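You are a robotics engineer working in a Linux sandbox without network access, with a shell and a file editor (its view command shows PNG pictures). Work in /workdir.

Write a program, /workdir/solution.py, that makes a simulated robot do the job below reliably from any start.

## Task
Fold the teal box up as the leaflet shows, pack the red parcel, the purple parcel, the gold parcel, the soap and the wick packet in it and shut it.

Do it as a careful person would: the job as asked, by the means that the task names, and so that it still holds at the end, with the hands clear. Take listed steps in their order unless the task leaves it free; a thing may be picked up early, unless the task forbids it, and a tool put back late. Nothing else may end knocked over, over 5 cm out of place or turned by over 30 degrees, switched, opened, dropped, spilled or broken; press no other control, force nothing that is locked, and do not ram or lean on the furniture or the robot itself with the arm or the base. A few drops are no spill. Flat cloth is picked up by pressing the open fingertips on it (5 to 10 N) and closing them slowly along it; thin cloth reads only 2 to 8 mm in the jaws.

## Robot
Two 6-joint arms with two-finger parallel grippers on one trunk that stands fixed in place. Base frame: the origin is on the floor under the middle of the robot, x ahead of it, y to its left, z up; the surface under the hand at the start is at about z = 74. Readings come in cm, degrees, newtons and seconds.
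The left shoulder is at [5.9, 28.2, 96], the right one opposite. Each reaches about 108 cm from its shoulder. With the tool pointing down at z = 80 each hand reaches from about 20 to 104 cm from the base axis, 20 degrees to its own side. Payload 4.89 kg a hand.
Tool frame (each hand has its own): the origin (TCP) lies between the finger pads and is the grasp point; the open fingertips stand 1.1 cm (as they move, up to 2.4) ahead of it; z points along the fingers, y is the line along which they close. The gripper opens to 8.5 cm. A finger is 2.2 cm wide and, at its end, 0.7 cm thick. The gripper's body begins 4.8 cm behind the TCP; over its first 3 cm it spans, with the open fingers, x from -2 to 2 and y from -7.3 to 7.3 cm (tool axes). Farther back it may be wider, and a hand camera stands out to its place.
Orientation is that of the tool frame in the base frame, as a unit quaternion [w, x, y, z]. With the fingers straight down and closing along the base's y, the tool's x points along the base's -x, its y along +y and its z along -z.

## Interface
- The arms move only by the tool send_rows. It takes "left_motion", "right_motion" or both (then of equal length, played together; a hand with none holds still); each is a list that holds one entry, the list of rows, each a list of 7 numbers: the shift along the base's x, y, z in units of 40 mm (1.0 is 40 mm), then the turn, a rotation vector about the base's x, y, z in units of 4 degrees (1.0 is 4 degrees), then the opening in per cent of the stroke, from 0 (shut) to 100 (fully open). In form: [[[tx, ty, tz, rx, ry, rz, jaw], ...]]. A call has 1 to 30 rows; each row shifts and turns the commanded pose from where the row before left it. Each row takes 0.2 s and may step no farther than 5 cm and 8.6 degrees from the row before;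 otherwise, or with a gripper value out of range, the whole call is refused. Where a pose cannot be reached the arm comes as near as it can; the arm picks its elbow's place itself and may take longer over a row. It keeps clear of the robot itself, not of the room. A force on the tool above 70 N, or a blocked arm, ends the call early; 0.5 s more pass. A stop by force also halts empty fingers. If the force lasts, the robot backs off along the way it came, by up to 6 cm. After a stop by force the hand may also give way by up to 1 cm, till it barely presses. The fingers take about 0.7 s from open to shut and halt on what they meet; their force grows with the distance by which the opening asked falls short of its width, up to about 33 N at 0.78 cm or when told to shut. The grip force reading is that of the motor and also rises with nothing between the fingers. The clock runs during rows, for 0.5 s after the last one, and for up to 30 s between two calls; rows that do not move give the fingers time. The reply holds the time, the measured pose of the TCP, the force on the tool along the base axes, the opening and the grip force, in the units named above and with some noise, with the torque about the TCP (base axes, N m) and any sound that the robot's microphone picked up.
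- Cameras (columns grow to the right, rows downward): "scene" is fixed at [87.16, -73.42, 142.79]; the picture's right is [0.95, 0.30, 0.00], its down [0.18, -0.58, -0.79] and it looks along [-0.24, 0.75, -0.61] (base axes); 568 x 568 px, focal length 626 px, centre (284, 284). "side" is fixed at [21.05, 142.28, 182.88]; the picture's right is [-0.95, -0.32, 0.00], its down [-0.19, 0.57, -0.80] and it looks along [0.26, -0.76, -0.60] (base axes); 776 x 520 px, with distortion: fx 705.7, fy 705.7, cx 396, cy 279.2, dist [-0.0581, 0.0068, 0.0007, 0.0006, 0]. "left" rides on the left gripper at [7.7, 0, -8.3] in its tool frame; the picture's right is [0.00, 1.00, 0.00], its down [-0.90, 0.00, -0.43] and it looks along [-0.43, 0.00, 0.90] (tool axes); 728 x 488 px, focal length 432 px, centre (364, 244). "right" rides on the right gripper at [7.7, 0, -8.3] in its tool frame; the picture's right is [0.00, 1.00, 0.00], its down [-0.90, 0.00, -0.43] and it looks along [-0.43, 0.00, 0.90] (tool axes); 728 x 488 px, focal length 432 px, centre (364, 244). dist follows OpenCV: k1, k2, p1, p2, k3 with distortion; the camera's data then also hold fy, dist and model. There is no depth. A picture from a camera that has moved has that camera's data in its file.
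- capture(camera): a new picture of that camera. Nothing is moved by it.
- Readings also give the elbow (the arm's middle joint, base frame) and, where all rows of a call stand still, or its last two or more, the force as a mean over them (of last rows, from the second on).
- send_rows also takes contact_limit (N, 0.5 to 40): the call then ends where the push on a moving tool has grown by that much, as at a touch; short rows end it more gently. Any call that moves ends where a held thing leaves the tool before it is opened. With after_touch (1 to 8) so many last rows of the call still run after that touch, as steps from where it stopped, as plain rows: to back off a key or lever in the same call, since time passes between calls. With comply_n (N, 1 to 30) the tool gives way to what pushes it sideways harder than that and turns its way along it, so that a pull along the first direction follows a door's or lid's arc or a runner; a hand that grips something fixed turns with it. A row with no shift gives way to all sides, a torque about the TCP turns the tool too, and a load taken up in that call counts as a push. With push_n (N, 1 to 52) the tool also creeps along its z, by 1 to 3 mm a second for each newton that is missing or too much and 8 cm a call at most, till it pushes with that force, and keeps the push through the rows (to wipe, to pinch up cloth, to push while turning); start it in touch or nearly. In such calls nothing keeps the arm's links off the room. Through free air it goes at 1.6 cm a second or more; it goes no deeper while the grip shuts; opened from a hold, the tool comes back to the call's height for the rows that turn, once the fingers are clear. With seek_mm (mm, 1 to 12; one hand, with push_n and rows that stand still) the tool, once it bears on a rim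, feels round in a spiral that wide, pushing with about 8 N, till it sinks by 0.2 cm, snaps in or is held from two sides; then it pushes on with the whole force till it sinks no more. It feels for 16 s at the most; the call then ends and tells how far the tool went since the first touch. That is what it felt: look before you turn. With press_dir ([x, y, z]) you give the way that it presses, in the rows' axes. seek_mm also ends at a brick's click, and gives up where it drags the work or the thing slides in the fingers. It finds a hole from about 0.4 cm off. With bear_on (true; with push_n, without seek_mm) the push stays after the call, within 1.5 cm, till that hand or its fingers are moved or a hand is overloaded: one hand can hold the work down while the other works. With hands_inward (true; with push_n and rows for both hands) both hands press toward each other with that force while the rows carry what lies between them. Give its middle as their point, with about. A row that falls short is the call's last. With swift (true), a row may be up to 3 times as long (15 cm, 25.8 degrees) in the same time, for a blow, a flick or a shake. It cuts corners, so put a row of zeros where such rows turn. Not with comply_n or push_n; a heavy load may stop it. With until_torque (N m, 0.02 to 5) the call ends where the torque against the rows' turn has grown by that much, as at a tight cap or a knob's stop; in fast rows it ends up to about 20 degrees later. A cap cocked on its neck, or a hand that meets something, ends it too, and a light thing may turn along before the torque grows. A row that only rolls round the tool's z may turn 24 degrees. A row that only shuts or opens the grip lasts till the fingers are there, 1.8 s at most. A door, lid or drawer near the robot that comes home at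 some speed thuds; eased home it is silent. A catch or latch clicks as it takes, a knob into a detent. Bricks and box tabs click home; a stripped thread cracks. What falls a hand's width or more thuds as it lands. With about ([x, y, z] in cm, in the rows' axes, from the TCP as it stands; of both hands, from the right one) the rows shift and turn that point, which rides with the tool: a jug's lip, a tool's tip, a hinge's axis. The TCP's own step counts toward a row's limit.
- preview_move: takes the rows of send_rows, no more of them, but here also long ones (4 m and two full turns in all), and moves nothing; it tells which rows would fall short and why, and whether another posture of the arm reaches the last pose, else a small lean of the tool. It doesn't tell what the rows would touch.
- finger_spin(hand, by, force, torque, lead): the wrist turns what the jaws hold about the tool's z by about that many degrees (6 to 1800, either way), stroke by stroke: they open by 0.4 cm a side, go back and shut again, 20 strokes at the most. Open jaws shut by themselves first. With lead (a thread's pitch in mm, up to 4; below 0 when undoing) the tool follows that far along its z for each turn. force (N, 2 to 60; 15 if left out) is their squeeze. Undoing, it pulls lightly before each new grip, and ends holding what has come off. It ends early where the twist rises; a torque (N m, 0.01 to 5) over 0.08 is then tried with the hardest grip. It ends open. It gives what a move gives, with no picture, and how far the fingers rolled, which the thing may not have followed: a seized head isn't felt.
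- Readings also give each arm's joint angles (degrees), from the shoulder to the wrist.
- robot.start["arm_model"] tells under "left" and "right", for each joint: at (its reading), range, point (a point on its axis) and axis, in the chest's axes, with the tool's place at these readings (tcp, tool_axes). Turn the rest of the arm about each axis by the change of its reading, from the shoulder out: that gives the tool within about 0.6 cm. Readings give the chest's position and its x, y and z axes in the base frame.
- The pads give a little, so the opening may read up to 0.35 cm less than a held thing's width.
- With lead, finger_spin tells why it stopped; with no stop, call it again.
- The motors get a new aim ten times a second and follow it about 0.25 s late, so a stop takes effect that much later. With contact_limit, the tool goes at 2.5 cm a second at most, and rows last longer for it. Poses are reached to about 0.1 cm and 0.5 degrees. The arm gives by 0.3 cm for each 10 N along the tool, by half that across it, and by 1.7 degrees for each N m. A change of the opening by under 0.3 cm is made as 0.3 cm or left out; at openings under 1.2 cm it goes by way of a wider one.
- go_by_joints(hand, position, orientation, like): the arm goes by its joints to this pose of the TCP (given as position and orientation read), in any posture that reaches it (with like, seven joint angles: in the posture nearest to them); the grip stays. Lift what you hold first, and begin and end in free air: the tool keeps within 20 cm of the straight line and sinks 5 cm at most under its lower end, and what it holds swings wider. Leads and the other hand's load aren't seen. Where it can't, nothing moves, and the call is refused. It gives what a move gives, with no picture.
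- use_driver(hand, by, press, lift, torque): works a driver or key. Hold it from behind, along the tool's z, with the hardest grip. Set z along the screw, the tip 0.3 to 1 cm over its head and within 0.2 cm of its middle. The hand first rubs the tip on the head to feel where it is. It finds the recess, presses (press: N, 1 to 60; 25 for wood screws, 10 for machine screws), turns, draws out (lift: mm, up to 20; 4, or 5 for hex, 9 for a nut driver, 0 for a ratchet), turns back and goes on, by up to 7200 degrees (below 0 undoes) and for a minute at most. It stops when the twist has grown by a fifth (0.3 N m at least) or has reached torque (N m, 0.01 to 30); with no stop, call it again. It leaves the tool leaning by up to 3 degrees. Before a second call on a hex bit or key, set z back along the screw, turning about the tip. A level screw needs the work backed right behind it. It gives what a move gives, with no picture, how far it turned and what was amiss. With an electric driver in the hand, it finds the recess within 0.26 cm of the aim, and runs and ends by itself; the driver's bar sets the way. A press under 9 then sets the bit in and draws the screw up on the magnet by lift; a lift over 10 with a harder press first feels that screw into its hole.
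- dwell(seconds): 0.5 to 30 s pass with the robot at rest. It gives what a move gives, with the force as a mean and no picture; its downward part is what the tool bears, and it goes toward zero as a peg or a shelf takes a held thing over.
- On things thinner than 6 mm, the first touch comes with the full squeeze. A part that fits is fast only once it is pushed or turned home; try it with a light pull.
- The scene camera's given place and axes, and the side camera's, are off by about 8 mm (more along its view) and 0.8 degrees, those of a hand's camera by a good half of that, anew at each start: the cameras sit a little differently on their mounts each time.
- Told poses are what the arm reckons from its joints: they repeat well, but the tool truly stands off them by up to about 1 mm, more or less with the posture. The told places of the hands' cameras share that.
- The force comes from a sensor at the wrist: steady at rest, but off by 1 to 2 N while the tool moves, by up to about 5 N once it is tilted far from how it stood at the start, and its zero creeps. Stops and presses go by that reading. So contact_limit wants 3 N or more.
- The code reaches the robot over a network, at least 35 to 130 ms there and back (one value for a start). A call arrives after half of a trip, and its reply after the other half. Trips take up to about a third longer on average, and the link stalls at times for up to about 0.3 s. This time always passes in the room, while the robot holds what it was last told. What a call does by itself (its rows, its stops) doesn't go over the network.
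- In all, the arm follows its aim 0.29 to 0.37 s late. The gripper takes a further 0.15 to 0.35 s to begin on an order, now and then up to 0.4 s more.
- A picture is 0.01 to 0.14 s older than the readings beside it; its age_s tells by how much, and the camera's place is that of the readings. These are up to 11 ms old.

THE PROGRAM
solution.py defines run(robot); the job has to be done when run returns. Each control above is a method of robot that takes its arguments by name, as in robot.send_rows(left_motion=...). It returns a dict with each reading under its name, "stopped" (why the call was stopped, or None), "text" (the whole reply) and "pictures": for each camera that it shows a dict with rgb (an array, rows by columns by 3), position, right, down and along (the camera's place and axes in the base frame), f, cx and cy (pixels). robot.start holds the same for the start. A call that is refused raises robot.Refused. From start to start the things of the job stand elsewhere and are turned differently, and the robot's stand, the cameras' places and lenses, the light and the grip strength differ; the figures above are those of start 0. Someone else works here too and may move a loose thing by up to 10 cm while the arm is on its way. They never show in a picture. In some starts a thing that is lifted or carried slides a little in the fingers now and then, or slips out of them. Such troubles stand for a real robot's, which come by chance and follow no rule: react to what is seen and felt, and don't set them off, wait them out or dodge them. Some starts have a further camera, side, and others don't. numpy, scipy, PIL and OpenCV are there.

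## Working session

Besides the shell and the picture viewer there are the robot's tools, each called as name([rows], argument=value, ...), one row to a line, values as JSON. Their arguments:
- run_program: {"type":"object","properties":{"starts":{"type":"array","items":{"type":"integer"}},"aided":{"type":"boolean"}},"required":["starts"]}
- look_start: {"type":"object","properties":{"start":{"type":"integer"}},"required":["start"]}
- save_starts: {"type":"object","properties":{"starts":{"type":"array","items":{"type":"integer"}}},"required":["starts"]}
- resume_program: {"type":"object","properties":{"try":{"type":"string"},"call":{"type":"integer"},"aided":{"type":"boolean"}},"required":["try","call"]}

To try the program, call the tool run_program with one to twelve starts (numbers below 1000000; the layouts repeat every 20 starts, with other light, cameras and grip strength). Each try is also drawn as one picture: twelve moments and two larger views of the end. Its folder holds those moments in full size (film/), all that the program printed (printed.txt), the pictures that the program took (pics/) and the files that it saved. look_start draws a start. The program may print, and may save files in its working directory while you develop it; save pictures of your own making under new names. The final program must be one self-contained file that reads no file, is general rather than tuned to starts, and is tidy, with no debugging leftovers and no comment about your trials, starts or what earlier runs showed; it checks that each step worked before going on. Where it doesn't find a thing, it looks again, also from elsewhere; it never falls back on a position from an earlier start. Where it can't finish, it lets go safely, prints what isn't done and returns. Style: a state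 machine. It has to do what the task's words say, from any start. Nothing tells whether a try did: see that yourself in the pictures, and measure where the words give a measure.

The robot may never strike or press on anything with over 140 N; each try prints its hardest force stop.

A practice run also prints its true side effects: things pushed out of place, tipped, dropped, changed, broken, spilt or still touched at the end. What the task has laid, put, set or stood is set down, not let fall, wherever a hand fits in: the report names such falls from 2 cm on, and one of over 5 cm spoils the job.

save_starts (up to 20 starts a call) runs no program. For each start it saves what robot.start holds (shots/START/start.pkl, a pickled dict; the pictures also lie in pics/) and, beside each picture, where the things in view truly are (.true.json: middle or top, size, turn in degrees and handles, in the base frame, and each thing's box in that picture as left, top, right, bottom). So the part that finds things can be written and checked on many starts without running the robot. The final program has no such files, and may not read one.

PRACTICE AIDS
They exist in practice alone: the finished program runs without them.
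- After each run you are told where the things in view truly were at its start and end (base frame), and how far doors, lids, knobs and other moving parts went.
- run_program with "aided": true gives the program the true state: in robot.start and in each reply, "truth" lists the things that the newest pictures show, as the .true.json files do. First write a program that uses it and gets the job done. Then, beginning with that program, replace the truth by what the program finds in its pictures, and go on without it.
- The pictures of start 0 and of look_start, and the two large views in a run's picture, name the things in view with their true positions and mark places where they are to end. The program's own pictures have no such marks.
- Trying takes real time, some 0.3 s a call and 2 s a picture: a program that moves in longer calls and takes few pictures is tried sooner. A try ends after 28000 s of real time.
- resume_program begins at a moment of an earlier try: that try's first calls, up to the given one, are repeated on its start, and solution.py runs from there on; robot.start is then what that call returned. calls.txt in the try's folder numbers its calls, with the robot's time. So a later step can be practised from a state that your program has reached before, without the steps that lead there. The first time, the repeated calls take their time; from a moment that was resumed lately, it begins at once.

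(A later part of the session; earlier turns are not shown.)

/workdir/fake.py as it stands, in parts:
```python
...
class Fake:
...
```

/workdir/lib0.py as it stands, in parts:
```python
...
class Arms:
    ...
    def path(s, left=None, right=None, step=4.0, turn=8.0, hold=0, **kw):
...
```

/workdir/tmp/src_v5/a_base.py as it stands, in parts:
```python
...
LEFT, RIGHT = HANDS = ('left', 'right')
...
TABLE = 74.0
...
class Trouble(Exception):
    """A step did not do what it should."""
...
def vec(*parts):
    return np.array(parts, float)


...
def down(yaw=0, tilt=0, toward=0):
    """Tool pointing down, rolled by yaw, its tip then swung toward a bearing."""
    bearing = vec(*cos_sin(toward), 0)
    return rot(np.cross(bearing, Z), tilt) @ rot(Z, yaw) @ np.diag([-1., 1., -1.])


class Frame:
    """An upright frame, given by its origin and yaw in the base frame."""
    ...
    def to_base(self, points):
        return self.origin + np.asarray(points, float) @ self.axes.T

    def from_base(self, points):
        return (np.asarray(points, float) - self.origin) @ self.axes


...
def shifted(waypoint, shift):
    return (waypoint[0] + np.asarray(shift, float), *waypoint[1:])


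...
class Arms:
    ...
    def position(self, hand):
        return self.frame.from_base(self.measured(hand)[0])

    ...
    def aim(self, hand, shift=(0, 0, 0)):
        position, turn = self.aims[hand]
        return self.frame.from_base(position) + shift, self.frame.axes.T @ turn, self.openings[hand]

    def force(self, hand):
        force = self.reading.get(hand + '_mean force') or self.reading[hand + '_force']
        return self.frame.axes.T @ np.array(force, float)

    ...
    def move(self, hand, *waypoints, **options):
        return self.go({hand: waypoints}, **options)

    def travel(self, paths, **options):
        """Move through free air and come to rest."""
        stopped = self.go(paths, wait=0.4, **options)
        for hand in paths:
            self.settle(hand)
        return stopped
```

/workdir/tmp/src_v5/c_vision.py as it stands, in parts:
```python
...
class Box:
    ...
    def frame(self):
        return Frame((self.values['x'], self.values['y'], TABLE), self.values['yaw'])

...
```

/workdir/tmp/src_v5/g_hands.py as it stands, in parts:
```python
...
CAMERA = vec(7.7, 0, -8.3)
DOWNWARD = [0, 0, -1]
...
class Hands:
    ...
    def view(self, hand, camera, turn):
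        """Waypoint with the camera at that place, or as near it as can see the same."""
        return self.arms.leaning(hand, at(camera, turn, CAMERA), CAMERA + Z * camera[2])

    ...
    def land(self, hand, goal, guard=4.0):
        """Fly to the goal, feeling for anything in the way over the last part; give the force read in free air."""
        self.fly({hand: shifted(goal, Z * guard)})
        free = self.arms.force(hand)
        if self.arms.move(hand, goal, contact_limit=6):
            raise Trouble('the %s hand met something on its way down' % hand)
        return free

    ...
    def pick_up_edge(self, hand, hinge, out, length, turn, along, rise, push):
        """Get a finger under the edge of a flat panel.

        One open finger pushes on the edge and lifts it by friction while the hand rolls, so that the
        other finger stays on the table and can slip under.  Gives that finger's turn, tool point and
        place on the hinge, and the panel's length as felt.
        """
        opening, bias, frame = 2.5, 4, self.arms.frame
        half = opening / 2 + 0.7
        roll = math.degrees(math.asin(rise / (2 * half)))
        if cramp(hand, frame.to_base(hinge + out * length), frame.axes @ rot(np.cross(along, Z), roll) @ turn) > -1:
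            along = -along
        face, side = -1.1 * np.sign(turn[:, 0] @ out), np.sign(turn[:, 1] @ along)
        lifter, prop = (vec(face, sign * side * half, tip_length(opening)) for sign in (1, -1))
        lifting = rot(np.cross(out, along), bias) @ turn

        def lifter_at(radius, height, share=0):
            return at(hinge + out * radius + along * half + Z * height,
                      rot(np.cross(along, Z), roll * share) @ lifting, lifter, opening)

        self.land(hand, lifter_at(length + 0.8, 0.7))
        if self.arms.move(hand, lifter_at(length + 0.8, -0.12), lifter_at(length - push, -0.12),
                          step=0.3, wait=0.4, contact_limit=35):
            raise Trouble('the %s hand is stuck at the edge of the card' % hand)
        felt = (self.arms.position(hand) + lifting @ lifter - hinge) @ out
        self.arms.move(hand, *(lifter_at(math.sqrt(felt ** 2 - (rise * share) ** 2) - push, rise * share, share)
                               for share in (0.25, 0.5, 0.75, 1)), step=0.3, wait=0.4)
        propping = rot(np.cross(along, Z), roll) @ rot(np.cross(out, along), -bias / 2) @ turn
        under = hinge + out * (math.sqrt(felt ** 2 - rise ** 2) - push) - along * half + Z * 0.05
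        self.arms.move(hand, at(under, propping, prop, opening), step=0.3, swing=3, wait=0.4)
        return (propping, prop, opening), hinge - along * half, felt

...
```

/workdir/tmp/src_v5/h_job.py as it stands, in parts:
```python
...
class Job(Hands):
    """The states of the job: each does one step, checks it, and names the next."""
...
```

View /workdir/tmp/s.png

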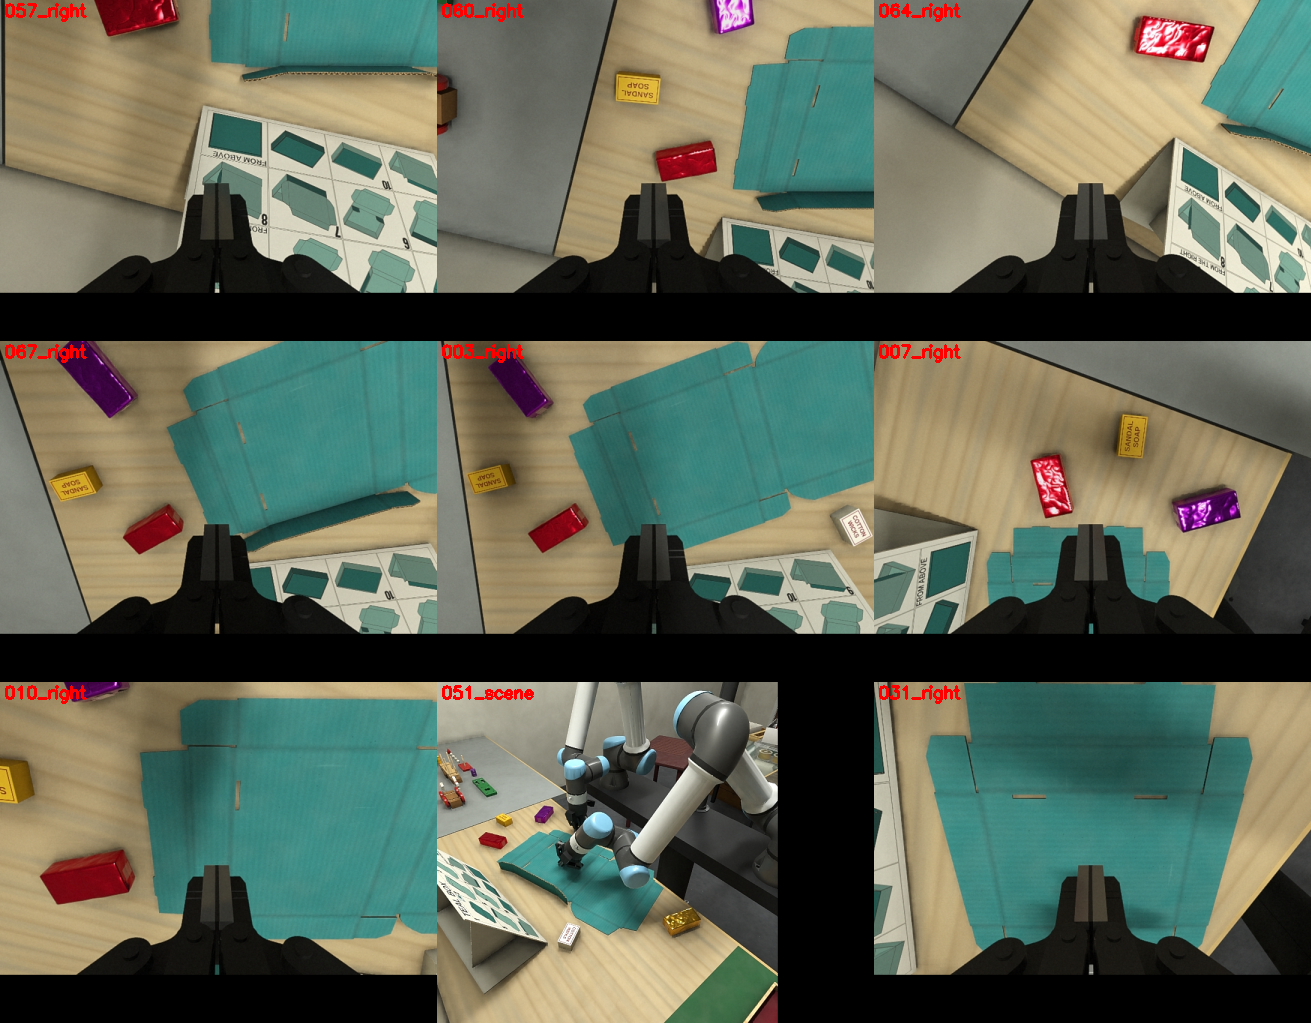

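```bash
cd /workdir && python3 - <<'E'
import cv2
im=cv2.imread('runs/071_start167/pics/051_scene.png')
cv2.imwrite('tmp/s.png',cv2.resize(im[80:400,100:420],None,fx=3,fy=3,interpolation=cv2.INTER_CUBIC))
E
cat kin.py; grep -l . runs/*/printed.txt | wc -l; grep -h "passed its limit" runs/06*/printed.txt runs/05[7-9]*/printed.txt | cut -c1-120 | sort | uniq -c; ls -d runs/*start{7,27,47,67,87,107,127,147,167} 2>/dev/null
```

```text
import numpy as np, pickle, json, glob
from scipy.spatial.transform import Rotation as Rot
M = pickle.load(open('/workdir/shots/0/start.pkl','rb'))['arm_model']
IDX=[0,1,3,4,5,6]
class Arm:
    def __init__(s,h):
        m=M[h]; s.q0=np.radians(np.array(m['at'])[IDX]); s.P=np.array(m['point'])[IDX]+[0,0,96]; s.A=np.array(m['axis'])[IDX]
        s.A/=np.linalg.norm(s.A,axis=1)[:,None]
        s.t=np.array(m['tcp'])+[0,0,96]; s.R=np.array(m['tool_axes']).T; s.rng=np.radians(np.array(m['range'])[IDX])
    def fk(s,q):
        R=np.eye(3); t=np.zeros(3); P=[];A=[];F=[]
        for i in range(6):
            P.append(R@s.P[i]+t); A.append(R@s.A[i])
            Q=Rot.from_rotvec(A[-1]*(q[i]-s.q0[i])).as_matrix()
            R=Q@R; t=Q@(t-P[-1])+P[-1]; F.append((R,t))
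        p=R@s.t+t; P=np.array(P);A=np.array(A)
        J=np.vstack([np.cross(A,p-P).T,A.T])
        return p,R@s.R,J,P,A
    def ik(s,p,R,q=None,it=60):
        q=s.q0.copy() if q is None else q.copy()
        for _ in range(it):
            p1,R1,J,_,_=s.fk(q)
            e=np.r_[p-p1,20*Rot.from_matrix(R@R1.T).as_rotvec()]
            if np.linalg.norm(e)<0.01: break
            J=J.copy(); J[3:]*=20
            d=np.linalg.solve(J.T@J+1.0*np.eye(6),J.T@e); d*=min(1,0.25/abs(d).max())
            q=np.clip(q+d,s.rng[:,0],s.rng[:,1])
        return q,np.linalg.norm(e)
ARM={h:Arm(h) for h in ('left','right')}
def layouts():
    out=[]
    for s in range(20):
        T={}
        for f in glob.glob(f'/workdir/shots/{s}/pics/*.true.json'):
            for t in json.load(open(f))['things']: T[t['name']]=t
        out.append(T)
    return out
def capsules(h,q):
    p,R,J,P,A=ARM[h].fk(q); z=R[:,2]
    out=(P[3]-P[4]); out/=np.linalg.norm(out); w3=p-24.2*z; a=(w3-P[4])/10
    return {'upper':(P[1],P[2]-13.1*out,5),'elbow':(P[2]-2*out,P[2]-14*out,5.5),'fore':(P[2],P[3],3.8),'w1':(P[3]+2*out,P[3]-12*out,4),
            'w2':(P[4]-a,P[4]+11*a,4),'w3':(w3-2*z,p-10*z,4),'jaw':(p-6.5*z-4*R[:,1],p-6.5*z+4*R[:,1],2.2),'fing':(p-5*z,p+1.4*z,1.0),'cam':(p+R@[7.7,0,-8.3],p+R@[8.7,0,-10.3],2.5)}
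T_=np.linspace(0,1,14)[:,None]
def clearance(ql,qr):
    a,b=capsules('left',ql),capsules('right',qr)
    pa=np.vstack([s+(e-s)*T_ for s,e,r in a.values()]); ra=np.repeat([r for s,e,r in a.values()],14)
    S=np.array([s for s,e,r in b.values()]); E=np.array([e for s,e,r in b.values()]); rb=np.array([r for s,e,r in b.values()])
    d=E-S; t=np.clip(np.einsum('ijk,jk->ij',pa[:,None]-S,d)/(d*d).sum(1),0,1)
    D=np.linalg.norm(pa[:,None]-S-t[...,None]*d,axis=2)-ra[:,None]-rb
    i,j=np.unravel_index(D.argmin(),D.shape)
    return D.min(),list(a)[i//14]+'/'+list(b)[j]
def segd(a,b):
    s,e,r=a; S,E,R=b; pa=s+(e-s)*T_; d=E-S; t=np.clip((pa-S)@d/(d@d),0,1)
    return np.linalg.norm(pa-S-t[:,None]*d,axis=1).min()-r-R
def selfclear(h,q):
    c=capsules(h,q); p,R,J,P,A=ARM[h].fk(q); out=(P[3]-P[4]); out/=np.linalg.norm(out)
    c['sh']=(P[0]-[0,0,10],P[0]+[0,0,2],6); c['sh2']=(P[1]+10*out,P[1]-2*out,6)
    pairs=[(a,b) for a in ('sh','sh2','upper') for b in ('w1','w2','w3','jaw','cam')]+[('sh','fore'),('sh2','fore')]+[('fore',b) for b in ('w3','jaw','cam')]+[('elbow',b) for b in ('w3','cam')]
    return sorted((round(float(segd(c[a],c[b])),1),a+'/'+b) for a,b in pairs)
127
runs/044_start47
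runs/045_start47
runs/046_start67
runs/052_start47
runs/053_start47
runs/054_start47
runs/057_start87
runs/060_start107
runs/063_start127
runs/071_start167
```

View /workdir/tmp/s.png

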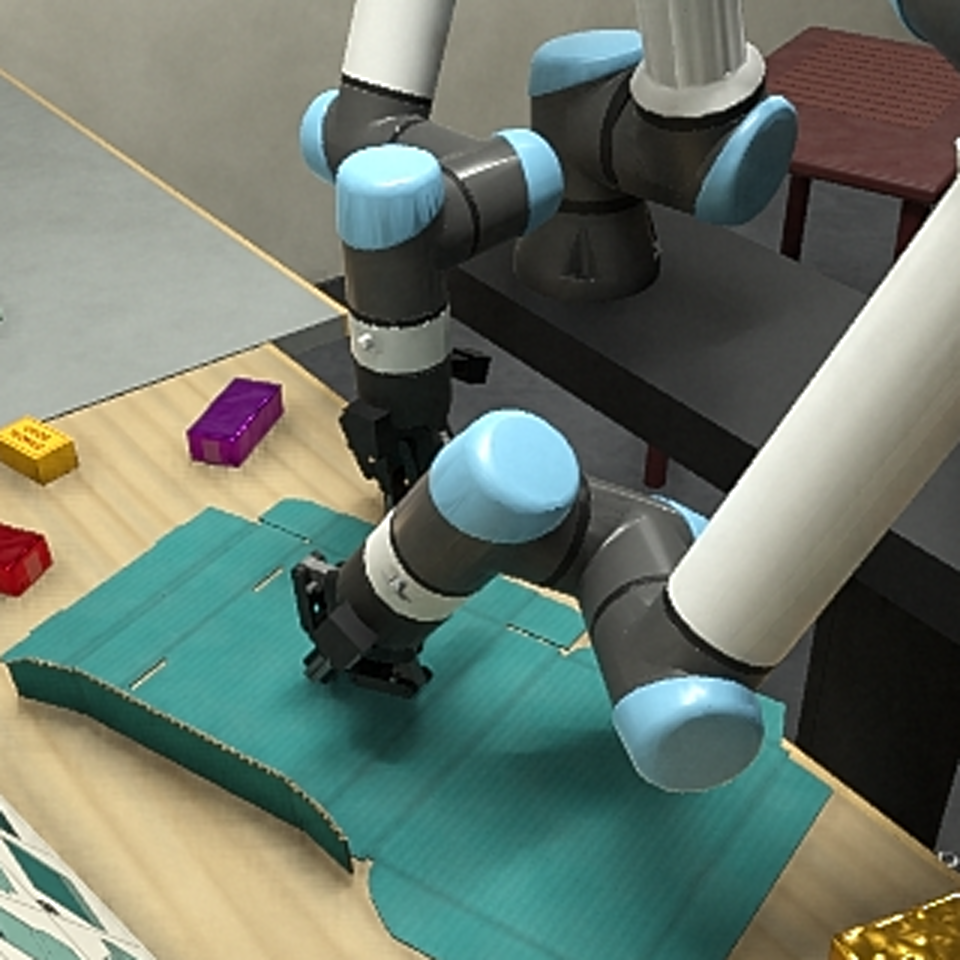

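```bash
cd /workdir && cat > solution.py <<'E'
def run(robot):
    print(robot.start['text'])
E
```

```text
(no output)
```

resume_program(try="071_start167", call=38, aided=true)

```text
start 167: the program ran to its end; ended at 91 s after 0 calls; force stops 1, the hardest at 70 N; side effects: gift pack is still touched; picture: runs/072_start167/film.png
truly, at the start (base frame, cm): teal box middle [58.6, -14.7, 74.1], turned 19.0 degrees; red parcel middle [71.7, -40.2, 75.7], turned -59.0 degrees; teal box inside top [58.5, -14.5, 74.3], turned 19.0 degrees; purple parcel middle [45.8, -44.7, 75.7], turned 35.0 degrees; gold parcel middle [42.8, 33.1, 75.7], turned 163.0 degrees; soap middle [62.1, -52.1, 75.5], turned -76.0 degrees; wick packet middle [71.6, 16.5, 75.5], turned 32.0 degrees; teal box left front ear middle [49.0, -31.5, 74.1], turned to 0.0 degrees (shut 90.0, open 0.0); teal box lid middle [50.4, 8.7, 74.1], turned to 0.0 degrees (shut 90.0, open 0.0); teal box back wall middle [54.4, -2.7, 74.1], turned to -0.0 degrees (shut 90.0, open 0.0); teal box right lid wing middle [63.2, 13.5, 74.1], turned to 0.0 degrees (shut 90.0, open 0.0); teal box inner wall middle [64.5, -31.8, 74.1], turned to 0.0 degrees (shut 90.0, open 0.0); teal box wall top middle [63.6, -29.2, 74.1], turned to -0.0 degrees (shut 90.0, open 0.0); teal box front wall middle [62.7, -26.6, 74.1], turned to -0.0 degrees (shut 90.0, open 0.0); teal box left side middle [44.7, -19.5, 74.1], turned to 0.0 degrees (shut 90.0, open 0.0); teal box right back ear middle [68.2, 2.0, 74.1], turned to 0.0 degrees (shut 90.0, open 0.0)
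truly, at the end (base frame, cm): teal box middle [57.7, -13.2, 74.1], turned 19.0 degrees; red parcel middle [71.7, -40.2, 75.7], turned -59.0 degrees; teal box inside top [57.6, -13.0, 74.3], turned 19.0 degrees; purple parcel middle [45.8, -44.7, 75.7], turned 35.0 degrees; gold parcel middle [42.8, 33.1, 75.7], turned 163.0 degrees; soap middle [62.1, -52.1, 75.5], turned -76.0 degrees; wick packet middle [71.6, 16.5, 75.5], turned 32.0 degrees; teal box left side middle [43.8, -17.9, 74.2], turned to 0.1 degrees (shut 90.0, open 0.0); teal box left front ear middle [48.0, -30.0, 74.2], turned to -0.0 degrees (shut 90.0, open 0.0); teal box back wall middle [53.6, -1.2, 74.2], turned to 0.1 degrees (shut 90.0, open 0.0); teal box right side middle [69.3, -9.2, 76.6], turned to 87.3 degrees (shut 90.0, open 0.0); teal box front wall middle [61.8, -25.1, 74.2], turned to 0.0 degrees (shut 90.0, open 0.0); teal box right back ear middle [65.9, 2.8, 76.6], turned to -13.2 degrees (shut 90.0, open 0.0); teal box left back ear middle [39.8, -6.0, 74.2], turned to 0.1 degrees (shut 90.0, open 0.0); teal box wall top middle [62.7, -27.8, 74.2], turned to 0.0 degrees (shut 90.0, open 0.0); teal box right front ear middle [74.0, -21.0, 76.6], turned to -13.2 degrees (shut 90.0, open 0.0)
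truly, parts that move: teal box left front ear turns from 90 (shut) to 0 (open) degrees: 0 at the start, 0 to 0 on the way, -0 at the end; teal box lid turns from 90 (shut) to 0 (open) degrees: 0 at the start, 0 to 0 on the way, -0 at the end; teal box back wall turns from 90 (shut) to 0 (open) degrees: -0 at the start, -0 to 0.1 on the way, 0.1 at the end; teal box right lid wing turns from 90 (shut) to 0 (open) degrees: 0 at the start, 0 to 0 on the way, 0 at the end; teal box inner wall turns from 90 (shut) to 0 (open) degrees: 0 at the start, 0 to 0 on the way, 0 at the end; teal box wall top turns from 90 (shut) to 0 (open) degrees: -0 at the start, -0 to -0 on the way, 0 at the end; teal box front wall turns from 90 (shut) to 0 (open) degrees: -0 at the start, -0 to 0.1 on the way, 0 at the end; teal box left side turns from 90 (shut) to 0 (open) degrees: 0 at the start, 0 to 0.1 on the way, 0.1 at the end
time_s: 90.9
left_position: [56.88, -10.81, 76.47]
left_orientation: [0.054, -0.155, 0.937, -0.307]
left_force: [-0.9, 1.5, 4.5]
left_wrist_torque: [-0.06, -0.01, 0.07]
left_grip_width: 0.0
left_grip_force: 21.4
left_joint angles: [27.6, 46.5, 0.0, 103.8, 178.5, 66.1, 52.5]
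left_elbow: [33.01, 27.1, 125.3]
right_position: [41.35, -22.39, 76.37]
right_orientation: [0.0, -0.132, 0.991, 0.0]
right_force: [0.6, -0.1, 1.4]
right_wrist_torque: [0.03, 0.04, 0.01]
right_grip_width: 2.47
right_grip_force: 0.1
right_joint angles: [9.6, 17.3, 0.0, 139.4, 156.6, 90.0, -5.6]
right_elbow: [18.3, -39.19, 136.59]
right joints allow a turn about the tool's z of: [180.0, -170.0]
chest position: [-0.01, 0.01, 96.02]
chest axes: [[1.0, 0.0, 0.0001], [0.0, 1.0, -0.0001], [-0.0001, 0.0001, 1.0]]
stops so far: 1, the hardest at 70 N
stopped in row 7 (right hand): the force on the tool passed its limit at 70 N (the readings are from after the stop); the commanded pose is now the measured one
```

```bash
cd /workdir && cat src/[a-h]_*.py > solution.py && cat >> solution.py <<'E'
np.set_printoptions(precision=2, suppress=True, linewidth=200)
def run(robot):
    job = Job(robot); arms = job.arms
    T = {t['name']: t for t in robot.capture(camera='scene')['truth']}; b = T['teal box']; print(b)
    arms.frame = Frame((*b['centre'][:2], TABLE), b['yaw'])
    print(arms.position(RIGHT), arms.force(RIGHT), arms.position(LEFT), arms.force(LEFT))
    arms.openings[RIGHT] = 2.5
    def step(d):
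        try: arms.move(RIGHT, arms.aim(RIGHT, vec(*d)), wait=0.4)
        except Trouble as t: print(t)
        print(arms.position(RIGHT), arms.force(RIGHT), arms.reading['right_grip_width'], arms.force(LEFT))
    for d in [(0,0,-0.5),(0,0,-0.16),(0,0,-0.16)] + [(0.1,0,0)]*12: step(d)
E
```

```text
(no output)
```

resume_program(try="071_start167", call=37, aided=true)

```text
start 167: the program ran to its end; ended at 109 s after 16 calls; force stops 0; side effects: gift pack is still touched; gift pack left side is still touched; picture: runs/073_start167/film.png
truly, at the start (base frame, cm): teal box middle [58.6, -14.7, 74.1], turned 19.0 degrees; red parcel middle [71.7, -40.2, 75.7], turned -59.0 degrees; teal box inside top [58.5, -14.5, 74.3], turned 19.0 degrees; purple parcel middle [45.8, -44.7, 75.7], turned 35.0 degrees; gold parcel middle [42.8, 33.1, 75.7], turned 163.0 degrees; soap middle [62.1, -52.1, 75.5], turned -76.0 degrees; wick packet middle [71.6, 16.5, 75.5], turned 32.0 degrees; teal box left front ear middle [49.0, -31.5, 74.1], turned to 0.0 degrees (shut 90.0, open 0.0); teal box lid middle [50.4, 8.7, 74.1], turned to 0.0 degrees (shut 90.0, open 0.0); teal box back wall middle [54.4, -2.7, 74.1], turned to -0.0 degrees (shut 90.0, open 0.0); teal box right lid wing middle [63.2, 13.5, 74.1], turned to 0.0 degrees (shut 90.0, open 0.0); teal box inner wall middle [64.5, -31.8, 74.1], turned to 0.0 degrees (shut 90.0, open 0.0); teal box wall top middle [63.6, -29.2, 74.1], turned to -0.0 degrees (shut 90.0, open 0.0); teal box front wall middle [62.7, -26.6, 74.1], turned to -0.0 degrees (shut 90.0, open 0.0); teal box left side middle [44.7, -19.5, 74.1], turned to 0.0 degrees (shut 90.0, open 0.0); teal box right back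 ear middle [68.2, 2.0, 74.1], turned to 0.0 degrees (shut 90.0, open 0.0)
truly, at the end (base frame, cm): teal box middle [57.7, -13.2, 74.1], turned 19.0 degrees; red parcel middle [71.7, -40.2, 75.7], turned -59.0 degrees; teal box inside top [57.6, -13.0, 74.3], turned 19.0 degrees; purple parcel middle [45.8, -44.7, 75.7], turned 35.0 degrees; gold parcel middle [42.8, 33.1, 75.7], turned 163.0 degrees; soap middle [62.1, -52.1, 75.5], turned -76.0 degrees; wick packet middle [71.6, 16.5, 75.5], turned 32.0 degrees; teal box left side middle [43.9, -17.9, 74.1], turned to 0.0 degrees (shut 90.0, open 0.0); teal box left front ear middle [48.0, -29.9, 74.2], turned to -0.0 degrees (shut 90.0, open 0.0); teal box back wall middle [53.6, -1.2, 74.1], turned to 0.1 degrees (shut 90.0, open 0.0); teal box right side middle [69.3, -9.2, 76.6], turned to 87.3 degrees (shut 90.0, open 0.0); teal box front wall middle [61.8, -25.1, 74.2], turned to 0.0 degrees (shut 90.0, open 0.0); teal box right back ear middle [65.9, 2.8, 76.6], turned to -13.2 degrees (shut 90.0, open 0.0); teal box left back ear middle [39.8, -6.0, 74.2], turned to 0.1 degrees (shut 90.0, open 0.0); teal box wall top middle [62.7, -27.8, 74.2], turned to 0.0 degrees (shut 90.0, open 0.0); teal box right front ear middle [74.0, -21.0, 76.6], turned to -13.2 degrees (shut 90.0, open 0.0)
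truly, parts that move: teal box left front ear turns from 90 (shut) to 0 (open) degrees: 0 at the start, 0 to 0 on the way, -0 at the end; teal box lid turns from 90 (shut) to 0 (open) degrees: 0 at the start, 0 to 0 on the way, -0 at the end; teal box back wall turns from 90 (shut) to 0 (open) degrees: -0 at the start, -0 to 0.1 on the way, 0.1 at the end; teal box right lid wing turns from 90 (shut) to 0 (open) degrees: 0 at the start, 0 to 0 on the way, 0 at the end; teal box inner wall turns from 90 (shut) to 0 (open) degrees: 0 at the start, 0 to 0 on the way, 0 at the end; teal box wall top turns from 90 (shut) to 0 (open) degrees: -0 at the start, -0 to -0 on the way, 0 at the end; teal box front wall turns from 90 (shut) to 0 (open) degrees: -0 at the start, -0 to 0.1 on the way, 0 at the end; teal box left side turns from 90 (shut) to 0 (open) degrees: 0 at the start, 0 to 0.1 on the way, 0 at the end
{'name': 'teal box', 'centre': [57.7, -13.2, 74.1], 'size': [24.3, 20.3, 0.3], 'yaw': 19.0, 'tilt': 0, 'foot_top_z': [74.0, 74.3]}
[-19.    -3.35   2.97] [0.04 0.41 0.7 ] [-0.01  2.52  2.38] [-4.6   1.69 30.5 ]
[-18.98  -3.32   2.43] [0.29 0.16 0.57] 2.47 [-4.42  1.76 30.26]
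[-18.94  -3.39   2.37] [-0.43  0.7   3.33] 2.47 [-4.27  1.68 30.19]
[-18.94  -3.39   2.37] [-0.66 -0.09  7.66] 2.47 [-4.1   1.56 30.06]
[-18.94  -3.39   2.37] [-3.85 -0.01  8.88] 2.47 [-3.88  1.52 29.93]
[-18.88  -3.37   2.38] [-4.99 -0.62  9.18] 2.52 [-3.86  1.53 29.92]
[-18.83  -3.35   2.38] [-5.08 -1.04  9.14] 2.52 [-3.87  1.54 29.97]
[-18.73  -3.38   2.39] [-5.51  0.65  9.11] 2.52 [-3.76  1.44 29.91]
[-18.61  -3.36   2.37] [-5.08  0.76  8.68] 2.52 [-3.77  1.46 29.92]
[-18.56  -3.36   2.39] [-4.99 -1.36  8.53] 2.52 [-3.72  1.57 30.01]
[-18.41  -3.36   2.39] [-4.74  1.1   8.98] 2.52 [-3.7   1.44 29.98]
[-18.33  -3.36   2.37] [-4.82 -0.15  8.91] 2.52 [-3.73  1.49 29.96]
[-18.25  -3.36   2.39] [-6.41  1.04  9.69] 2.52 [-3.56  1.45 29.91]
[-18.24  -3.36   2.39] [-8.4   1.08 10.25] 2.52 [-3.39  1.43 29.84]
[-18.21  -3.35   2.39] [-11.05  -0.74  10.97] 2.52 [-3.23  1.52 29.77]
[-18.21  -3.37   2.39] [-12.43   1.37  11.39] 2.52 [-3.12  1.34 29.67]
```

```bash
cd /workdir && cat src/[a-h]_*.py > solution.py && cat >> solution.py <<'E'
np.set_printoptions(precision=2, suppress=True, linewidth=200)
def run(robot):
    job = Job(robot); arms = job.arms
    T = {t['name']: t for t in robot.capture(camera='scene')['truth']}; b = T['teal box']
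    arms.frame = Frame((*b['centre'][:2], TABLE), b['yaw'])
    arms.openings[RIGHT] = 2.5
    home = arms.aim(RIGHT); rng = np.random.default_rng(1); n = 0
    for k in range(150):
        off = vec(rng.normal() * 0.03, rng.normal() * 0.1, rng.normal() * 0.02)
        try:
            if arms.move(RIGHT, shifted(home, off + vec(0, 0, -0.82)), shifted(home, off + vec(1.2, 0, -0.82)), step=0.3, wait=0.4, contact_limit=25):
                print(k, 'touch', arms.reading['stopped'][:90], arms.position(RIGHT), arms.force(RIGHT))
            elif k < 3: print(arms.position(RIGHT), arms.force(RIGHT))
        except Trouble as t:
            print(k, t)
        arms.travel({RIGHT: [shifted(home, vec(0, 0, -0.5)), home]}, step=1)
        if arms.force(LEFT)[2] < 15:
            print('hold lost'); arms.move(LEFT, arms.aim(LEFT), wait=1.2, push_n=30, press_dir=DOWNWARD, bear_on=True)
    print(arms.reading['text'][-200:])
E
```

```text
(no output)
```

resume_program(try="071_start167", call=37, aided=true)

```text
start 167: the program ran to its end; ended at 735 s after 348 calls; force stops 47, the hardest at 70 N; side effects: gift pack is still touched; gift pack back is still touched; picture: runs/074_start167/film.png
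truly, at the start (base frame, cm): teal box middle [58.6, -14.7, 74.1], turned 19.0 degrees; red parcel middle [71.7, -40.2, 75.7], turned -59.0 degrees; teal box inside top [58.5, -14.5, 74.3], turned 19.0 degrees; purple parcel middle [45.8, -44.7, 75.7], turned 35.0 degrees; gold parcel middle [42.8, 33.1, 75.7], turned 163.0 degrees; soap middle [62.1, -52.1, 75.5], turned -76.0 degrees; wick packet middle [71.6, 16.5, 75.5], turned 32.0 degrees; teal box left front ear middle [49.0, -31.5, 74.1], turned to 0.0 degrees (shut 90.0, open 0.0); teal box lid middle [50.4, 8.7, 74.1], turned to 0.0 degrees (shut 90.0, open 0.0); teal box back wall middle [54.4, -2.7, 74.1], turned to -0.0 degrees (shut 90.0, open 0.0); teal box right lid wing middle [63.2, 13.5, 74.1], turned to 0.0 degrees (shut 90.0, open 0.0); teal box inner wall middle [64.5, -31.8, 74.1], turned to 0.0 degrees (shut 90.0, open 0.0); teal box wall top middle [63.6, -29.2, 74.1], turned to -0.0 degrees (shut 90.0, open 0.0); teal box front wall middle [62.7, -26.6, 74.1], turned to -0.0 degrees (shut 90.0, open 0.0); teal box left side middle [44.7, -19.5, 74.1], turned to 0.0 degrees (shut 90.0, open 0.0); teal box right back ear middle [68.2, 2.0, 74.1], turned to 0.0 degrees (shut 90.0, open 0.0)
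truly, at the end (base frame, cm): teal box middle [58.2, -13.3, 74.1], turned 19.0 degrees; red parcel middle [71.7, -40.2, 75.7], turned -59.0 degrees; teal box inside top [58.1, -13.1, 74.3], turned 19.0 degrees; purple parcel middle [45.8, -44.7, 75.7], turned 35.0 degrees; gold parcel middle [42.8, 33.1, 75.7], turned 163.0 degrees; soap middle [62.1, -52.1, 75.5], turned -76.0 degrees; wick packet middle [71.6, 16.5, 75.5], turned 32.0 degrees; teal box left side middle [44.3, -18.0, 74.2], turned to 0.1 degrees (shut 90.0, open 0.0); teal box back wall middle [54.1, -1.3, 74.1], turned to 0.1 degrees (shut 90.0, open 0.0); teal box left front ear middle [48.4, -30.1, 74.2], turned to 0.0 degrees (shut 90.0, open 0.0); teal box right side middle [69.8, -9.3, 76.6], turned to 86.8 degrees (shut 90.0, open 0.0); teal box right back ear middle [66.3, 2.7, 76.6], turned to -12.7 degrees (shut 90.0, open 0.0); teal box front wall middle [62.2, -25.2, 74.2], turned to 0.0 degrees (shut 90.0, open 0.0); teal box left back ear middle [40.3, -6.1, 74.2], turned to 0.6 degrees (shut 90.0, open 0.0); teal box wall top middle [63.1, -27.9, 74.2], turned to -0.0 degrees (shut 90.0, open 0.0); teal box right front ear middle [74.5, -21.1, 76.6], turned to -12.7 degrees (shut 90.0, open 0.0)
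truly, parts that move: teal box left front ear turns from 90 (shut) to 0 (open) degrees: 0 at the start, 0 to 0.1 on the way, 0 at the end; teal box lid turns from 90 (shut) to 0 (open) degrees: 0 at the start, 0 to 0 on the way, 0 at the end; teal box back wall turns from 90 (shut) to 0 (open) degrees: -0 at the start, -0 to 0.1 on the way, 0.1 at the end; teal box right lid wing turns from 90 (shut) to 0 (open) degrees: 0 at the start, 0 to 0 on the way, 0 at the end; teal box inner wall turns from 90 (shut) to 0 (open) degrees: 0 at the start, 0 to 0 on the way, 0 at the end; teal box wall top turns from 90 (shut) to 0 (open) degrees: -0 at the start, -0 to -0 on the way, -0 at the end; teal box front wall turns from 90 (shut) to 0 (open) degrees: -0 at the start, -0 to -0 on the way, 0 at the end; teal box left side turns from 90 (shut) to 0 (open) degrees: 0 at the start, 0 to 0.2 on the way, 0.1 at the end
17.92  -3.39   2.38] [-5.69 -0.09 12.81]
132 stopped in row 7 (right hand): the force on the tool passed its limit at 70 N (the readings are from after the stop); the commanded pose is now the measured one
hold lost
133 stopped in row 6 (right hand): the force on the tool passed its limit at 70 N (the readings are from after the stop); the commanded pose is now the measured one
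hold lost
134 stopped in row 7 (right hand): the force on the tool passed its limit at 70 N (the readings are from after the stop); the commanded pose is now the measured one
hold lost
136 touch stopped in row 8 (right hand): the force on the tool changed by as much as was asked; the  [-18.33  -3.45   2.39] [ 3.22 -0.79  5.  ]
137 touch stopped in row 6 (right hand): the force on the tool changed by as much as was asked; the  [-18.64  -3.39   2.38] [1.84 0.42 5.8 ]
139 touch stopped in row 6 (right hand): the force on the tool changed by as much as was asked; the  [-18.42  -3.27   2.38] [ 4.52 -0.08  6.1 ]
140 stopped in row 7 (right hand): the force on the tool passed its limit at 70 N (the readings are from after the stop); the commanded pose is now the measured one
hold lost
141 touch stopped in row 8 (right hand): the force on the tool changed by as much as was asked; the  [-18.42  -3.28   2.38] [ 0.85 -0.29 -0.2 ]
142 stopped in row 9 (right hand): the force on the tool passed its limit at 70 N (the readings are from after the stop); the commanded pose is now the measured one
hold lost
143 touch stopped in row 6 (right hand): the force on the tool changed by as much as was asked; the  [-18.74  -3.16   2.38] [0.93 0.84 4.4 ]
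144 touch stopped in row 6 (right hand): the force on the tool changed by as much as was asked; the  [-18.38  -3.28   2.38] [ 2.05 -0.49  2.6 ]
145 stopped in row 6 (right hand): the force on the tool passed its limit at 70 N (the readings are from after the stop); the commanded pose is now the measured one
hold lost
148 stopped in row 6 (right hand): the force on the tool passed its limit at 70 N (the readings are from after the stop); the commanded pose is now the measured one
hold lost
149 stopped in row 7 (right hand): the force on the tool passed its limit at 70 N (the readings are from after the stop); the commanded pose is now the measured one
hold lost
ow a turn about the tool's z of: [220.0, -120.0]
chest position: [-0.06, -0.0, 96.0]
chest axes: [[1.0, 0.0, 0.0005], [0.0, 1.0, -0.0001], [-0.0005, 0.0001, 1.0]]
stops so far: 47, the hardest at 70 N
```

```bash
cd /workdir && grep -v "hold lost" runs/074_start167/printed.txt | sed -e 's/stopped in row/r/; s/(right hand): the force on the tool//; s/(the readings.*//; s/changed by as much as was asked; the//; s/passed its limit at//' | head -70
```

```text
0 touch r 6    [-18.54  -3.21   2.4 ] [3.64 0.12 5.4 ]
1 touch r 7    [-18.29  -3.21   2.39] [0.07 0.19 0.3 ]
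2 r 7   70 N 
3 touch r 8    [-18.28  -3.28   2.37] [1.71 0.05 2.8 ]
6 touch r 7    [-18.55  -3.33   2.38] [3.04 0.54 5.  ]
7 r 6   70 N 
8 touch r 7    [-18.75  -3.46   2.37] [ 2.62 -0.37  4.3 ]
9 r 8   70 N 
11 touch r 7    [-18.18  -3.28   2.38] [1.71 0.68 5.7 ]
12 touch r 6    [-18.25  -3.56   2.38] [2.19 1.15 3.4 ]
13 r 7   70 N 
15 touch r 6    [-18.71  -3.34   2.39] [ 2.4  -0.09  3.3 ]
17 r 8   70 N 
20 touch r 6    [-18.72  -3.37   2.38] [3.1  0.41 5.1 ]
21 r 6   70 N 
22 r 6   70 N 
24 r 7   70 N 
25 r 6   70 N 
26 r 9   70 N 
27 touch r 6    [-18.71  -3.41   2.38] [1.8  0.01 3.4 ]
29 r 6   70 N 
31 touch r 8    [-18.56  -3.22   2.39] [3.7  0.31 5.  ]
32 r 7   70 N 
33 r 7   70 N 
34 r 7   70 N 
35 r 9   70 N 
36 r 7   70 N 
37 r 7   70 N 
38 touch r 9    [-17.96  -3.36   2.37] [-5.3  -0.11 10.87]
39 r 8   70 N 
40 r 8   70 N 
41 r 7   70 N 
42 touch r 8    [-18.4   -3.21   2.38] [ 0.19 -0.38  0.7 ]
43 r 8   70 N 
44 touch r 6    [-18.85  -3.29   2.37] [1.52 0.11 2.9 ]
45 r 6   70 N 
46 r 7   70 N 
47 touch r 7    [-18.32  -3.33   2.37] [2.22 0.29 3.2 ]
48 r 6   70 N 
49 touch r 6    [-18.73  -3.32   2.36] [ 1.42 -0.17  2.7 ]
50 r 6   70 N 
51 touch r 6    [-18.68  -3.34   2.38] [ 2.37 -0.5   3.5 ]
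52 r 7   70 N 
54 r 7   70 N 
57 r 7   70 N 
59 r 7   70 N 
61 touch r 7    [-18.64  -3.22   2.38] [3.07 0.32 7.  ]
62 touch r 5    [-18.82  -3.4    2.38] [ 2.21 -0.34  3.5 ]
63 touch r 5    [-18.83  -3.35   2.38] [ 1.83 -0.52  3.2 ]
65 touch r 7    [-18.56  -3.23   2.37] [2.12 0.33 3.5 ]
66 touch r 9    [-18.    -3.46   2.41] [-3.13 -0.16  8.45]
67 r 7   70 N 
69 touch r 6    [-18.74  -3.44   2.37] [ 2.72 -0.09  5.9 ]
70 touch r 6    [-18.69  -3.47   2.36] [ 1.73 -0.81  6.  ]
71 touch r 7    [-18.48  -3.35   2.4 ] [ 3.34 -0.73  6.  ]
72 touch r 5    [-18.59  -3.38   2.41] [ 2.4 -0.4  3.4]
73 touch r 5    [-18.62  -3.35   2.37] [1.02 0.5  7.9 ]
74 touch r 6    [-18.59  -3.34   2.38] [ 1.83 -0.21  3.3 ]
75 touch r 8    [-18.38  -3.5    2.37] [1.68 0.27 5.6 ]
77 r 6   70 N 
78 touch r 7    [-18.62  -3.33   2.39] [ 1.99 -0.05  2.8 ]
79 touch r 7    [-18.19  -3.35   2.38] [-0.   -0.32  0.9 ]
80 touch r 6    [-18.75  -3.37   2.39] [0.98 0.4  5.  ]
82 r 7   70 N 
83 touch r 7    [-18.59  -3.31   2.37] [0.48 0.15 5.5 ]
85 touch r 7    [-18.67  -3.46   2.38] [ 2.56 -0.25  5.  ]
87 touch r 6    [-18.76  -3.48   2.38] [0.89 0.12 6.7 ]
88 touch r 8    [-18.03  -3.44   2.38] [-3.1  -0.11  8.84]
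89 touch r 7    [-18.69  -3.29   2.37] [3.29 0.03 6.2 ]
90 touch r 6    [-18.59  -3.31   2.38] [ 3.   -0.19  5.3 ]
```

```bash
cd /workdir && cat src/[a-h]_*.py > solution.py && cat >> solution.py <<'E'
np.set_printoptions(precision=2, suppress=True, linewidth=200)
def run(robot):
    job = Job(robot); arms = job.arms
    T = {t['name']: t for t in robot.capture(camera='scene')['truth']}; b = T['teal box']
    arms.frame = Frame((*b['centre'][:2], TABLE), b['yaw'])
    arms.openings[RIGHT] = 2.5
    home = arms.aim(RIGHT); rng = np.random.default_rng(1)
    for step, z in ((0.3, 0.03), (0.3, -0.05), (0.15, -0.05), (0.1, -0.05), (0.15, -0.1), (0.1, -0.22), (0.3, -0.1)):
        log = []; F = []
        for k in range(16):
            off = vec(rng.normal() * 0.03, rng.normal() * 0.1, 0)
            try:
                arms.move(RIGHT, shifted(home, off + vec(0, 0, -0.82)), step=0.3, wait=0.4)
                z0 = arms.position(RIGHT)[2] - home[0][2]
                touched = arms.move(RIGHT, shifted(home, off + vec(0, 0, z0 + z)), shifted(home, off + vec(1.2, 0, z0 + z)), step=step, wait=0.4, contact_limit=22)
                log.append('t' if touched else '.')
                if not touched: F.append([*arms.position(RIGHT), *arms.force(RIGHT)])
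            except Trouble as t:
                log.append('X')
            arms.travel({RIGHT: [shifted(home, vec(0, 0, -0.4)), home]}, step=1)
            if arms.force(LEFT)[2] < 15:
                arms.move(LEFT, arms.aim(LEFT), wait=1.2, push_n=30, press_dir=DOWNWARD, bear_on=True)
        print(step, z, ''.join(log), np.mean(F, axis=0), np.std(F, axis=0))
E
```

```text
(no output)
```

resume_program(try="071_start167", call=37, aided=true)

```text
start 167: the program ran to its end; ended at 774 s after 337 calls; force stops 0; side effects: gift pack is still touched; picture: runs/075_start167/film.png
truly, at the start (base frame, cm): teal box middle [58.6, -14.7, 74.1], turned 19.0 degrees; red parcel middle [71.7, -40.2, 75.7], turned -59.0 degrees; teal box inside top [58.5, -14.5, 74.3], turned 19.0 degrees; purple parcel middle [45.8, -44.7, 75.7], turned 35.0 degrees; gold parcel middle [42.8, 33.1, 75.7], turned 163.0 degrees; soap middle [62.1, -52.1, 75.5], turned -76.0 degrees; wick packet middle [71.6, 16.5, 75.5], turned 32.0 degrees; teal box left front ear middle [49.0, -31.5, 74.1], turned to 0.0 degrees (shut 90.0, open 0.0); teal box lid middle [50.4, 8.7, 74.1], turned to 0.0 degrees (shut 90.0, open 0.0); teal box back wall middle [54.4, -2.7, 74.1], turned to -0.0 degrees (shut 90.0, open 0.0); teal box right lid wing middle [63.2, 13.5, 74.1], turned to 0.0 degrees (shut 90.0, open 0.0); teal box inner wall middle [64.5, -31.8, 74.1], turned to 0.0 degrees (shut 90.0, open 0.0); teal box wall top middle [63.6, -29.2, 74.1], turned to -0.0 degrees (shut 90.0, open 0.0); teal box front wall middle [62.7, -26.6, 74.1], turned to -0.0 degrees (shut 90.0, open 0.0); teal box left side middle [44.7, -19.5, 74.1], turned to 0.0 degrees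 (shut 90.0, open 0.0); teal box right back ear middle [68.2, 2.0, 74.1], turned to 0.0 degrees (shut 90.0, open 0.0)
truly, at the end (base frame, cm): teal box middle [57.9, -13.1, 74.1], turned 19.0 degrees; red parcel middle [71.7, -40.2, 75.7], turned -59.0 degrees; teal box inside top [57.8, -12.9, 74.3], turned 19.0 degrees; purple parcel middle [45.8, -44.7, 75.7], turned 35.0 degrees; gold parcel middle [42.8, 33.1, 75.7], turned 163.0 degrees; soap middle [62.1, -52.1, 75.5], turned -76.0 degrees; wick packet middle [71.6, 16.5, 75.5], turned 32.0 degrees; teal box left side middle [44.0, -17.8, 74.2], turned to 0.1 degrees (shut 90.0, open 0.0); teal box back wall middle [53.8, -1.2, 74.1], turned to 0.1 degrees (shut 90.0, open 0.0); teal box left front ear middle [48.2, -29.9, 74.2], turned to 0.0 degrees (shut 90.0, open 0.0); teal box right side middle [69.5, -9.1, 76.6], turned to 86.7 degrees (shut 90.0, open 0.0); teal box front wall middle [62.0, -25.0, 74.2], turned to 0.0 degrees (shut 90.0, open 0.0); teal box right back ear middle [66.0, 2.9, 76.6], turned to -12.6 degrees (shut 90.0, open 0.0); teal box left back ear middle [40.0, -5.9, 74.2], turned to 0.4 degrees (shut 90.0, open 0.0); teal box wall top middle [62.9, -27.7, 74.2], turned to -0.0 degrees (shut 90.0, open 0.0); teal box right front ear middle [74.2, -20.9, 76.6], turned to -12.6 degrees (shut 90.0, open 0.0)
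truly, parts that move: teal box left front ear turns from 90 (shut) to 0 (open) degrees: 0 at the start, 0 to 0 on the way, 0 at the end; teal box lid turns from 90 (shut) to 0 (open) degrees: 0 at the start, 0 to 0 on the way, 0 at the end; teal box back wall turns from 90 (shut) to 0 (open) degrees: -0 at the start, -0 to 0.1 on the way, 0.1 at the end; teal box right lid wing turns from 90 (shut) to 0 (open) degrees: 0 at the start, 0 to 0 on the way, 0 at the end; teal box inner wall turns from 90 (shut) to 0 (open) degrees: 0 at the start, 0 to 0 on the way, 0 at the end; teal box wall top turns from 90 (shut) to 0 (open) degrees: -0 at the start, -0 to -0 on the way, -0 at the end; teal box front wall turns from 90 (shut) to 0 (open) degrees: -0 at the start, -0 to -0 on the way, 0 at the end; teal box left side turns from 90 (shut) to 0 (open) degrees: 0 at the start, 0 to 0.4 on the way, 0.1 at the end
0.3 0.03 ................ [-18.12  -3.34   2.41  -8.78  -1.23   3.15] [0.02 0.08 0.02 1.19 0.51 0.85]
0.3 -0.05 ................ [-18.09  -3.38   2.39  -8.11  -0.98   5.12] [0.02 0.09 0.01 0.91 0.35 1.12]
0.15 -0.05 ................ [-18.06  -3.37   2.39  -7.96  -0.86   4.98] [0.01 0.08 0.01 1.32 0.68 1.35]
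0.1 -0.05 ................ [-18.06  -3.36   2.38  -5.46  -1.04   4.36] [0.01 0.08 0.01 0.98 0.9  1.11]
0.15 -0.1 t..t...t..tt.... [-18.05  -3.34   2.38  -6.65  -0.74   5.63] [0.01 0.09 0.01 1.28 1.09 1.14]
0.1 -0.22 .t.tt.t.tt.t.ttt [-18.06  -3.36   2.37  -8.92  -0.68  10.17] [0.02 0.06 0.   1.74 0.56 1.17]
0.3 -0.1 .......t....t... [-18.03  -3.38   2.38  -7.51  -0.75   6.07] [0.02 0.11 0.01 1.13 0.82 1.28]
```

```bash
cd /workdir && python3 - <<'E'
p='src/g_hands.py'
s=open(p).read()
old="""        self.land(hand, lifter_at(length + 0.8, 0.7))
        if self.arms.move(hand, lifter_at(length + 0.8, -0.12), lifter_at(length - push, -0.12),
                          step=0.3, wait=0.4, contact_limit=35):
            raise Trouble('the %s hand is stuck at the edge of the card' % hand)
        felt = (self.arms.position(hand) + lifting @ lifter - hinge) @ out
"""
new="""        def feel(*waypoints):
            if self.arms.move(hand, *waypoints, step=0.3, wait=0.4, contact_limit=35):
                raise Trouble('the %s hand is stuck at the edge of the card' % hand)
            return self.arms.position(hand) + lifting @ lifter - hinge

        self.land(hand, lifter_at(length + 0.8, 0.7))
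        ground = feel(lifter_at(length + 0.8, -0.12))[2]
        felt = feel(lifter_at(length + 0.8, ground + 0.02), lifter_at(length - push, ground + 0.02)) @ out
"""
assert old in s
s=s.replace(old,new)
s=s.replace("- along * half + Z * 0.05\n","- along * half + Z * ground\n")
old="""        One open finger pushes on the edge and lifts it by friction while the hand rolls, so that the
        other finger stays on the table and can slip under.  Gives that finger's turn, tool point and
        place on the hinge, and the panel's length as felt.
"""
new="""        One open finger feels for the table and glides up to the edge just clear of it, since it would
        judder if it rubbed.  It lifts the edge by friction while the hand rolls, so that the other finger
        stays low and can slip under.  Gives that finger's turn, tool point and place on the hinge, and
        the panel's length as felt.
"""
assert old in s
s=s.replace(old,new)
open(p,'w').write(s)
E
cat > tmp/cover.py <<'E'
import sys; sys.path.insert(0,'/workdir')
from vlib import *
import fake
L=fake.L
im=cv2.imread('/workdir/runs/071_start167/pics/057_right.png').astype(float)
mask=np.zeros((488,728),np.uint8)
cv2.fillPoly(mask,[np.int32([(90,488),(200,420),(300,420),(310,335),(335,300),(385,300),(412,335),(425,420),(520,420),(630,488)])],1)
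CA=np.array([[0,1,0],[-0.9,0,-0.43],[-0.43,0,0.9]])
def good(hand,job,cam,turn,pts):
    p,R,_=job.view(hand,vec(*cam),turn)
    f=job.arms.frame; p=f.to_base(p); R=f.axes@R
    c=p+R@CAMERA; ax=CA@R.T
    loc=(pts-c)@ax.T; px=vec(364,244)+432*loc[...,:2]/loc[...,2:]
    ins=np.all((px>3)&(px<vec(725,485)),axis=-1)&(loc[...,2]>5)
    q=np.clip(px.astype(int),0,[727,487])
    return (ins&(mask[q[...,1],q[...,0]]==0)).all(axis=-1)&(np.linalg.norm(pts.mean(axis=1)-c,axis=1)<70)
ring=np.array([(5.5*np.cos(a),5.5*np.sin(a),z) for a in np.arange(0,6.28,0.785) for z in (0,3.4)])
def run(views,draw=False):
    tiles=[];worst=[]
    for n in range(20):
        T=L[n]; b=T['teal box']; job=Job(fake.Fake(n)); job.arms.frame=Frame((*b['centre'][:2],74),b['yaw'])
        xs,ys=np.meshgrid(np.arange(20,111,1.),np.arange(-80,81,1.)); P=np.c_[xs.ravel(),ys.ravel(),np.full(xs.size,74.)]
        near=np.any([np.linalg.norm(P[:,:2]-T[i.name]['centre'][:2],axis=1)<=11 for i in job.items],axis=0)&(P[:,0]>b['centre'][0]-21)
        near|=np.all(np.abs(job.arms.frame.from_base(P)[:,:2]-(0,8))<(20,32),axis=1)&(P[:,0]>b['centre'][0]-21)
        cnt=sum(good(h,job,c,t,P[:,None]+ring).astype(int) for pair in views for h,(c,t) in zip(HANDS,pair))
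        worst.append((int((cnt[near]==0).sum()),int((cnt[near]==1).sum())))
        t=np.zeros((xs.size,3),np.uint8); t[cnt==0]=(0,0,200); t[cnt==1]=(0,160,200); t[cnt>1]=(0,160,0); t[~near]//=3
        tiles.append(np.pad(t.reshape(*xs.shape,3).transpose(1,0,2)[::-1,::-1],((1,1),(1,1),(0,0))))
    print(worst)
    cv2.imwrite('/workdir/tmp/s.png',cv2.resize(np.vstack([np.hstack(tiles[i:i+4]) for i in range(0,20,4)]),None,fx=2,fy=2,interpolation=0))
if __name__=='__main__':
    old=[(((u,v+14,42),down(-y)),((u,-v+4,42),down(y))) for u,v,y in ((6,24,0),(-18,40,0),(6,46,20),(-18,14,-20))]
    run(old)
    new=[(((u,10+v,45),down(-y,t,90 if y>45 else 180)),((u,2-v,45),down(y,t,-90 if y>45 else 180))) for u,v,y,t in ((-2,38,90,15),(-8,20,0,15),(-8,46,0,15),(6,24,0,0),(6,46,20,0))]
    run(new)
E
python3 tmp/cover.py
```

```text
[(591, 844), (399, 1008), (408, 869), (460, 1082), (333, 895), (682, 1000), (402, 968), (495, 927), (490, 1117), (576, 1198), (555, 1007), (614, 883), (474, 987), (391, 958), (454, 988), (588, 943), (589, 912), (459, 1003), (663, 937), (331, 884)]
[(235, 1096), (240, 1076), (163, 1135), (219, 1088), (180, 899), (232, 1224), (216, 1074), (131, 1107), (210, 1177), (316, 1217), (163, 1198), (189, 1139), (278, 1056), (207, 1018), (196, 1102), (252, 1044), (222, 1124), (258, 1114), (263, 1174), (148, 958)]
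```

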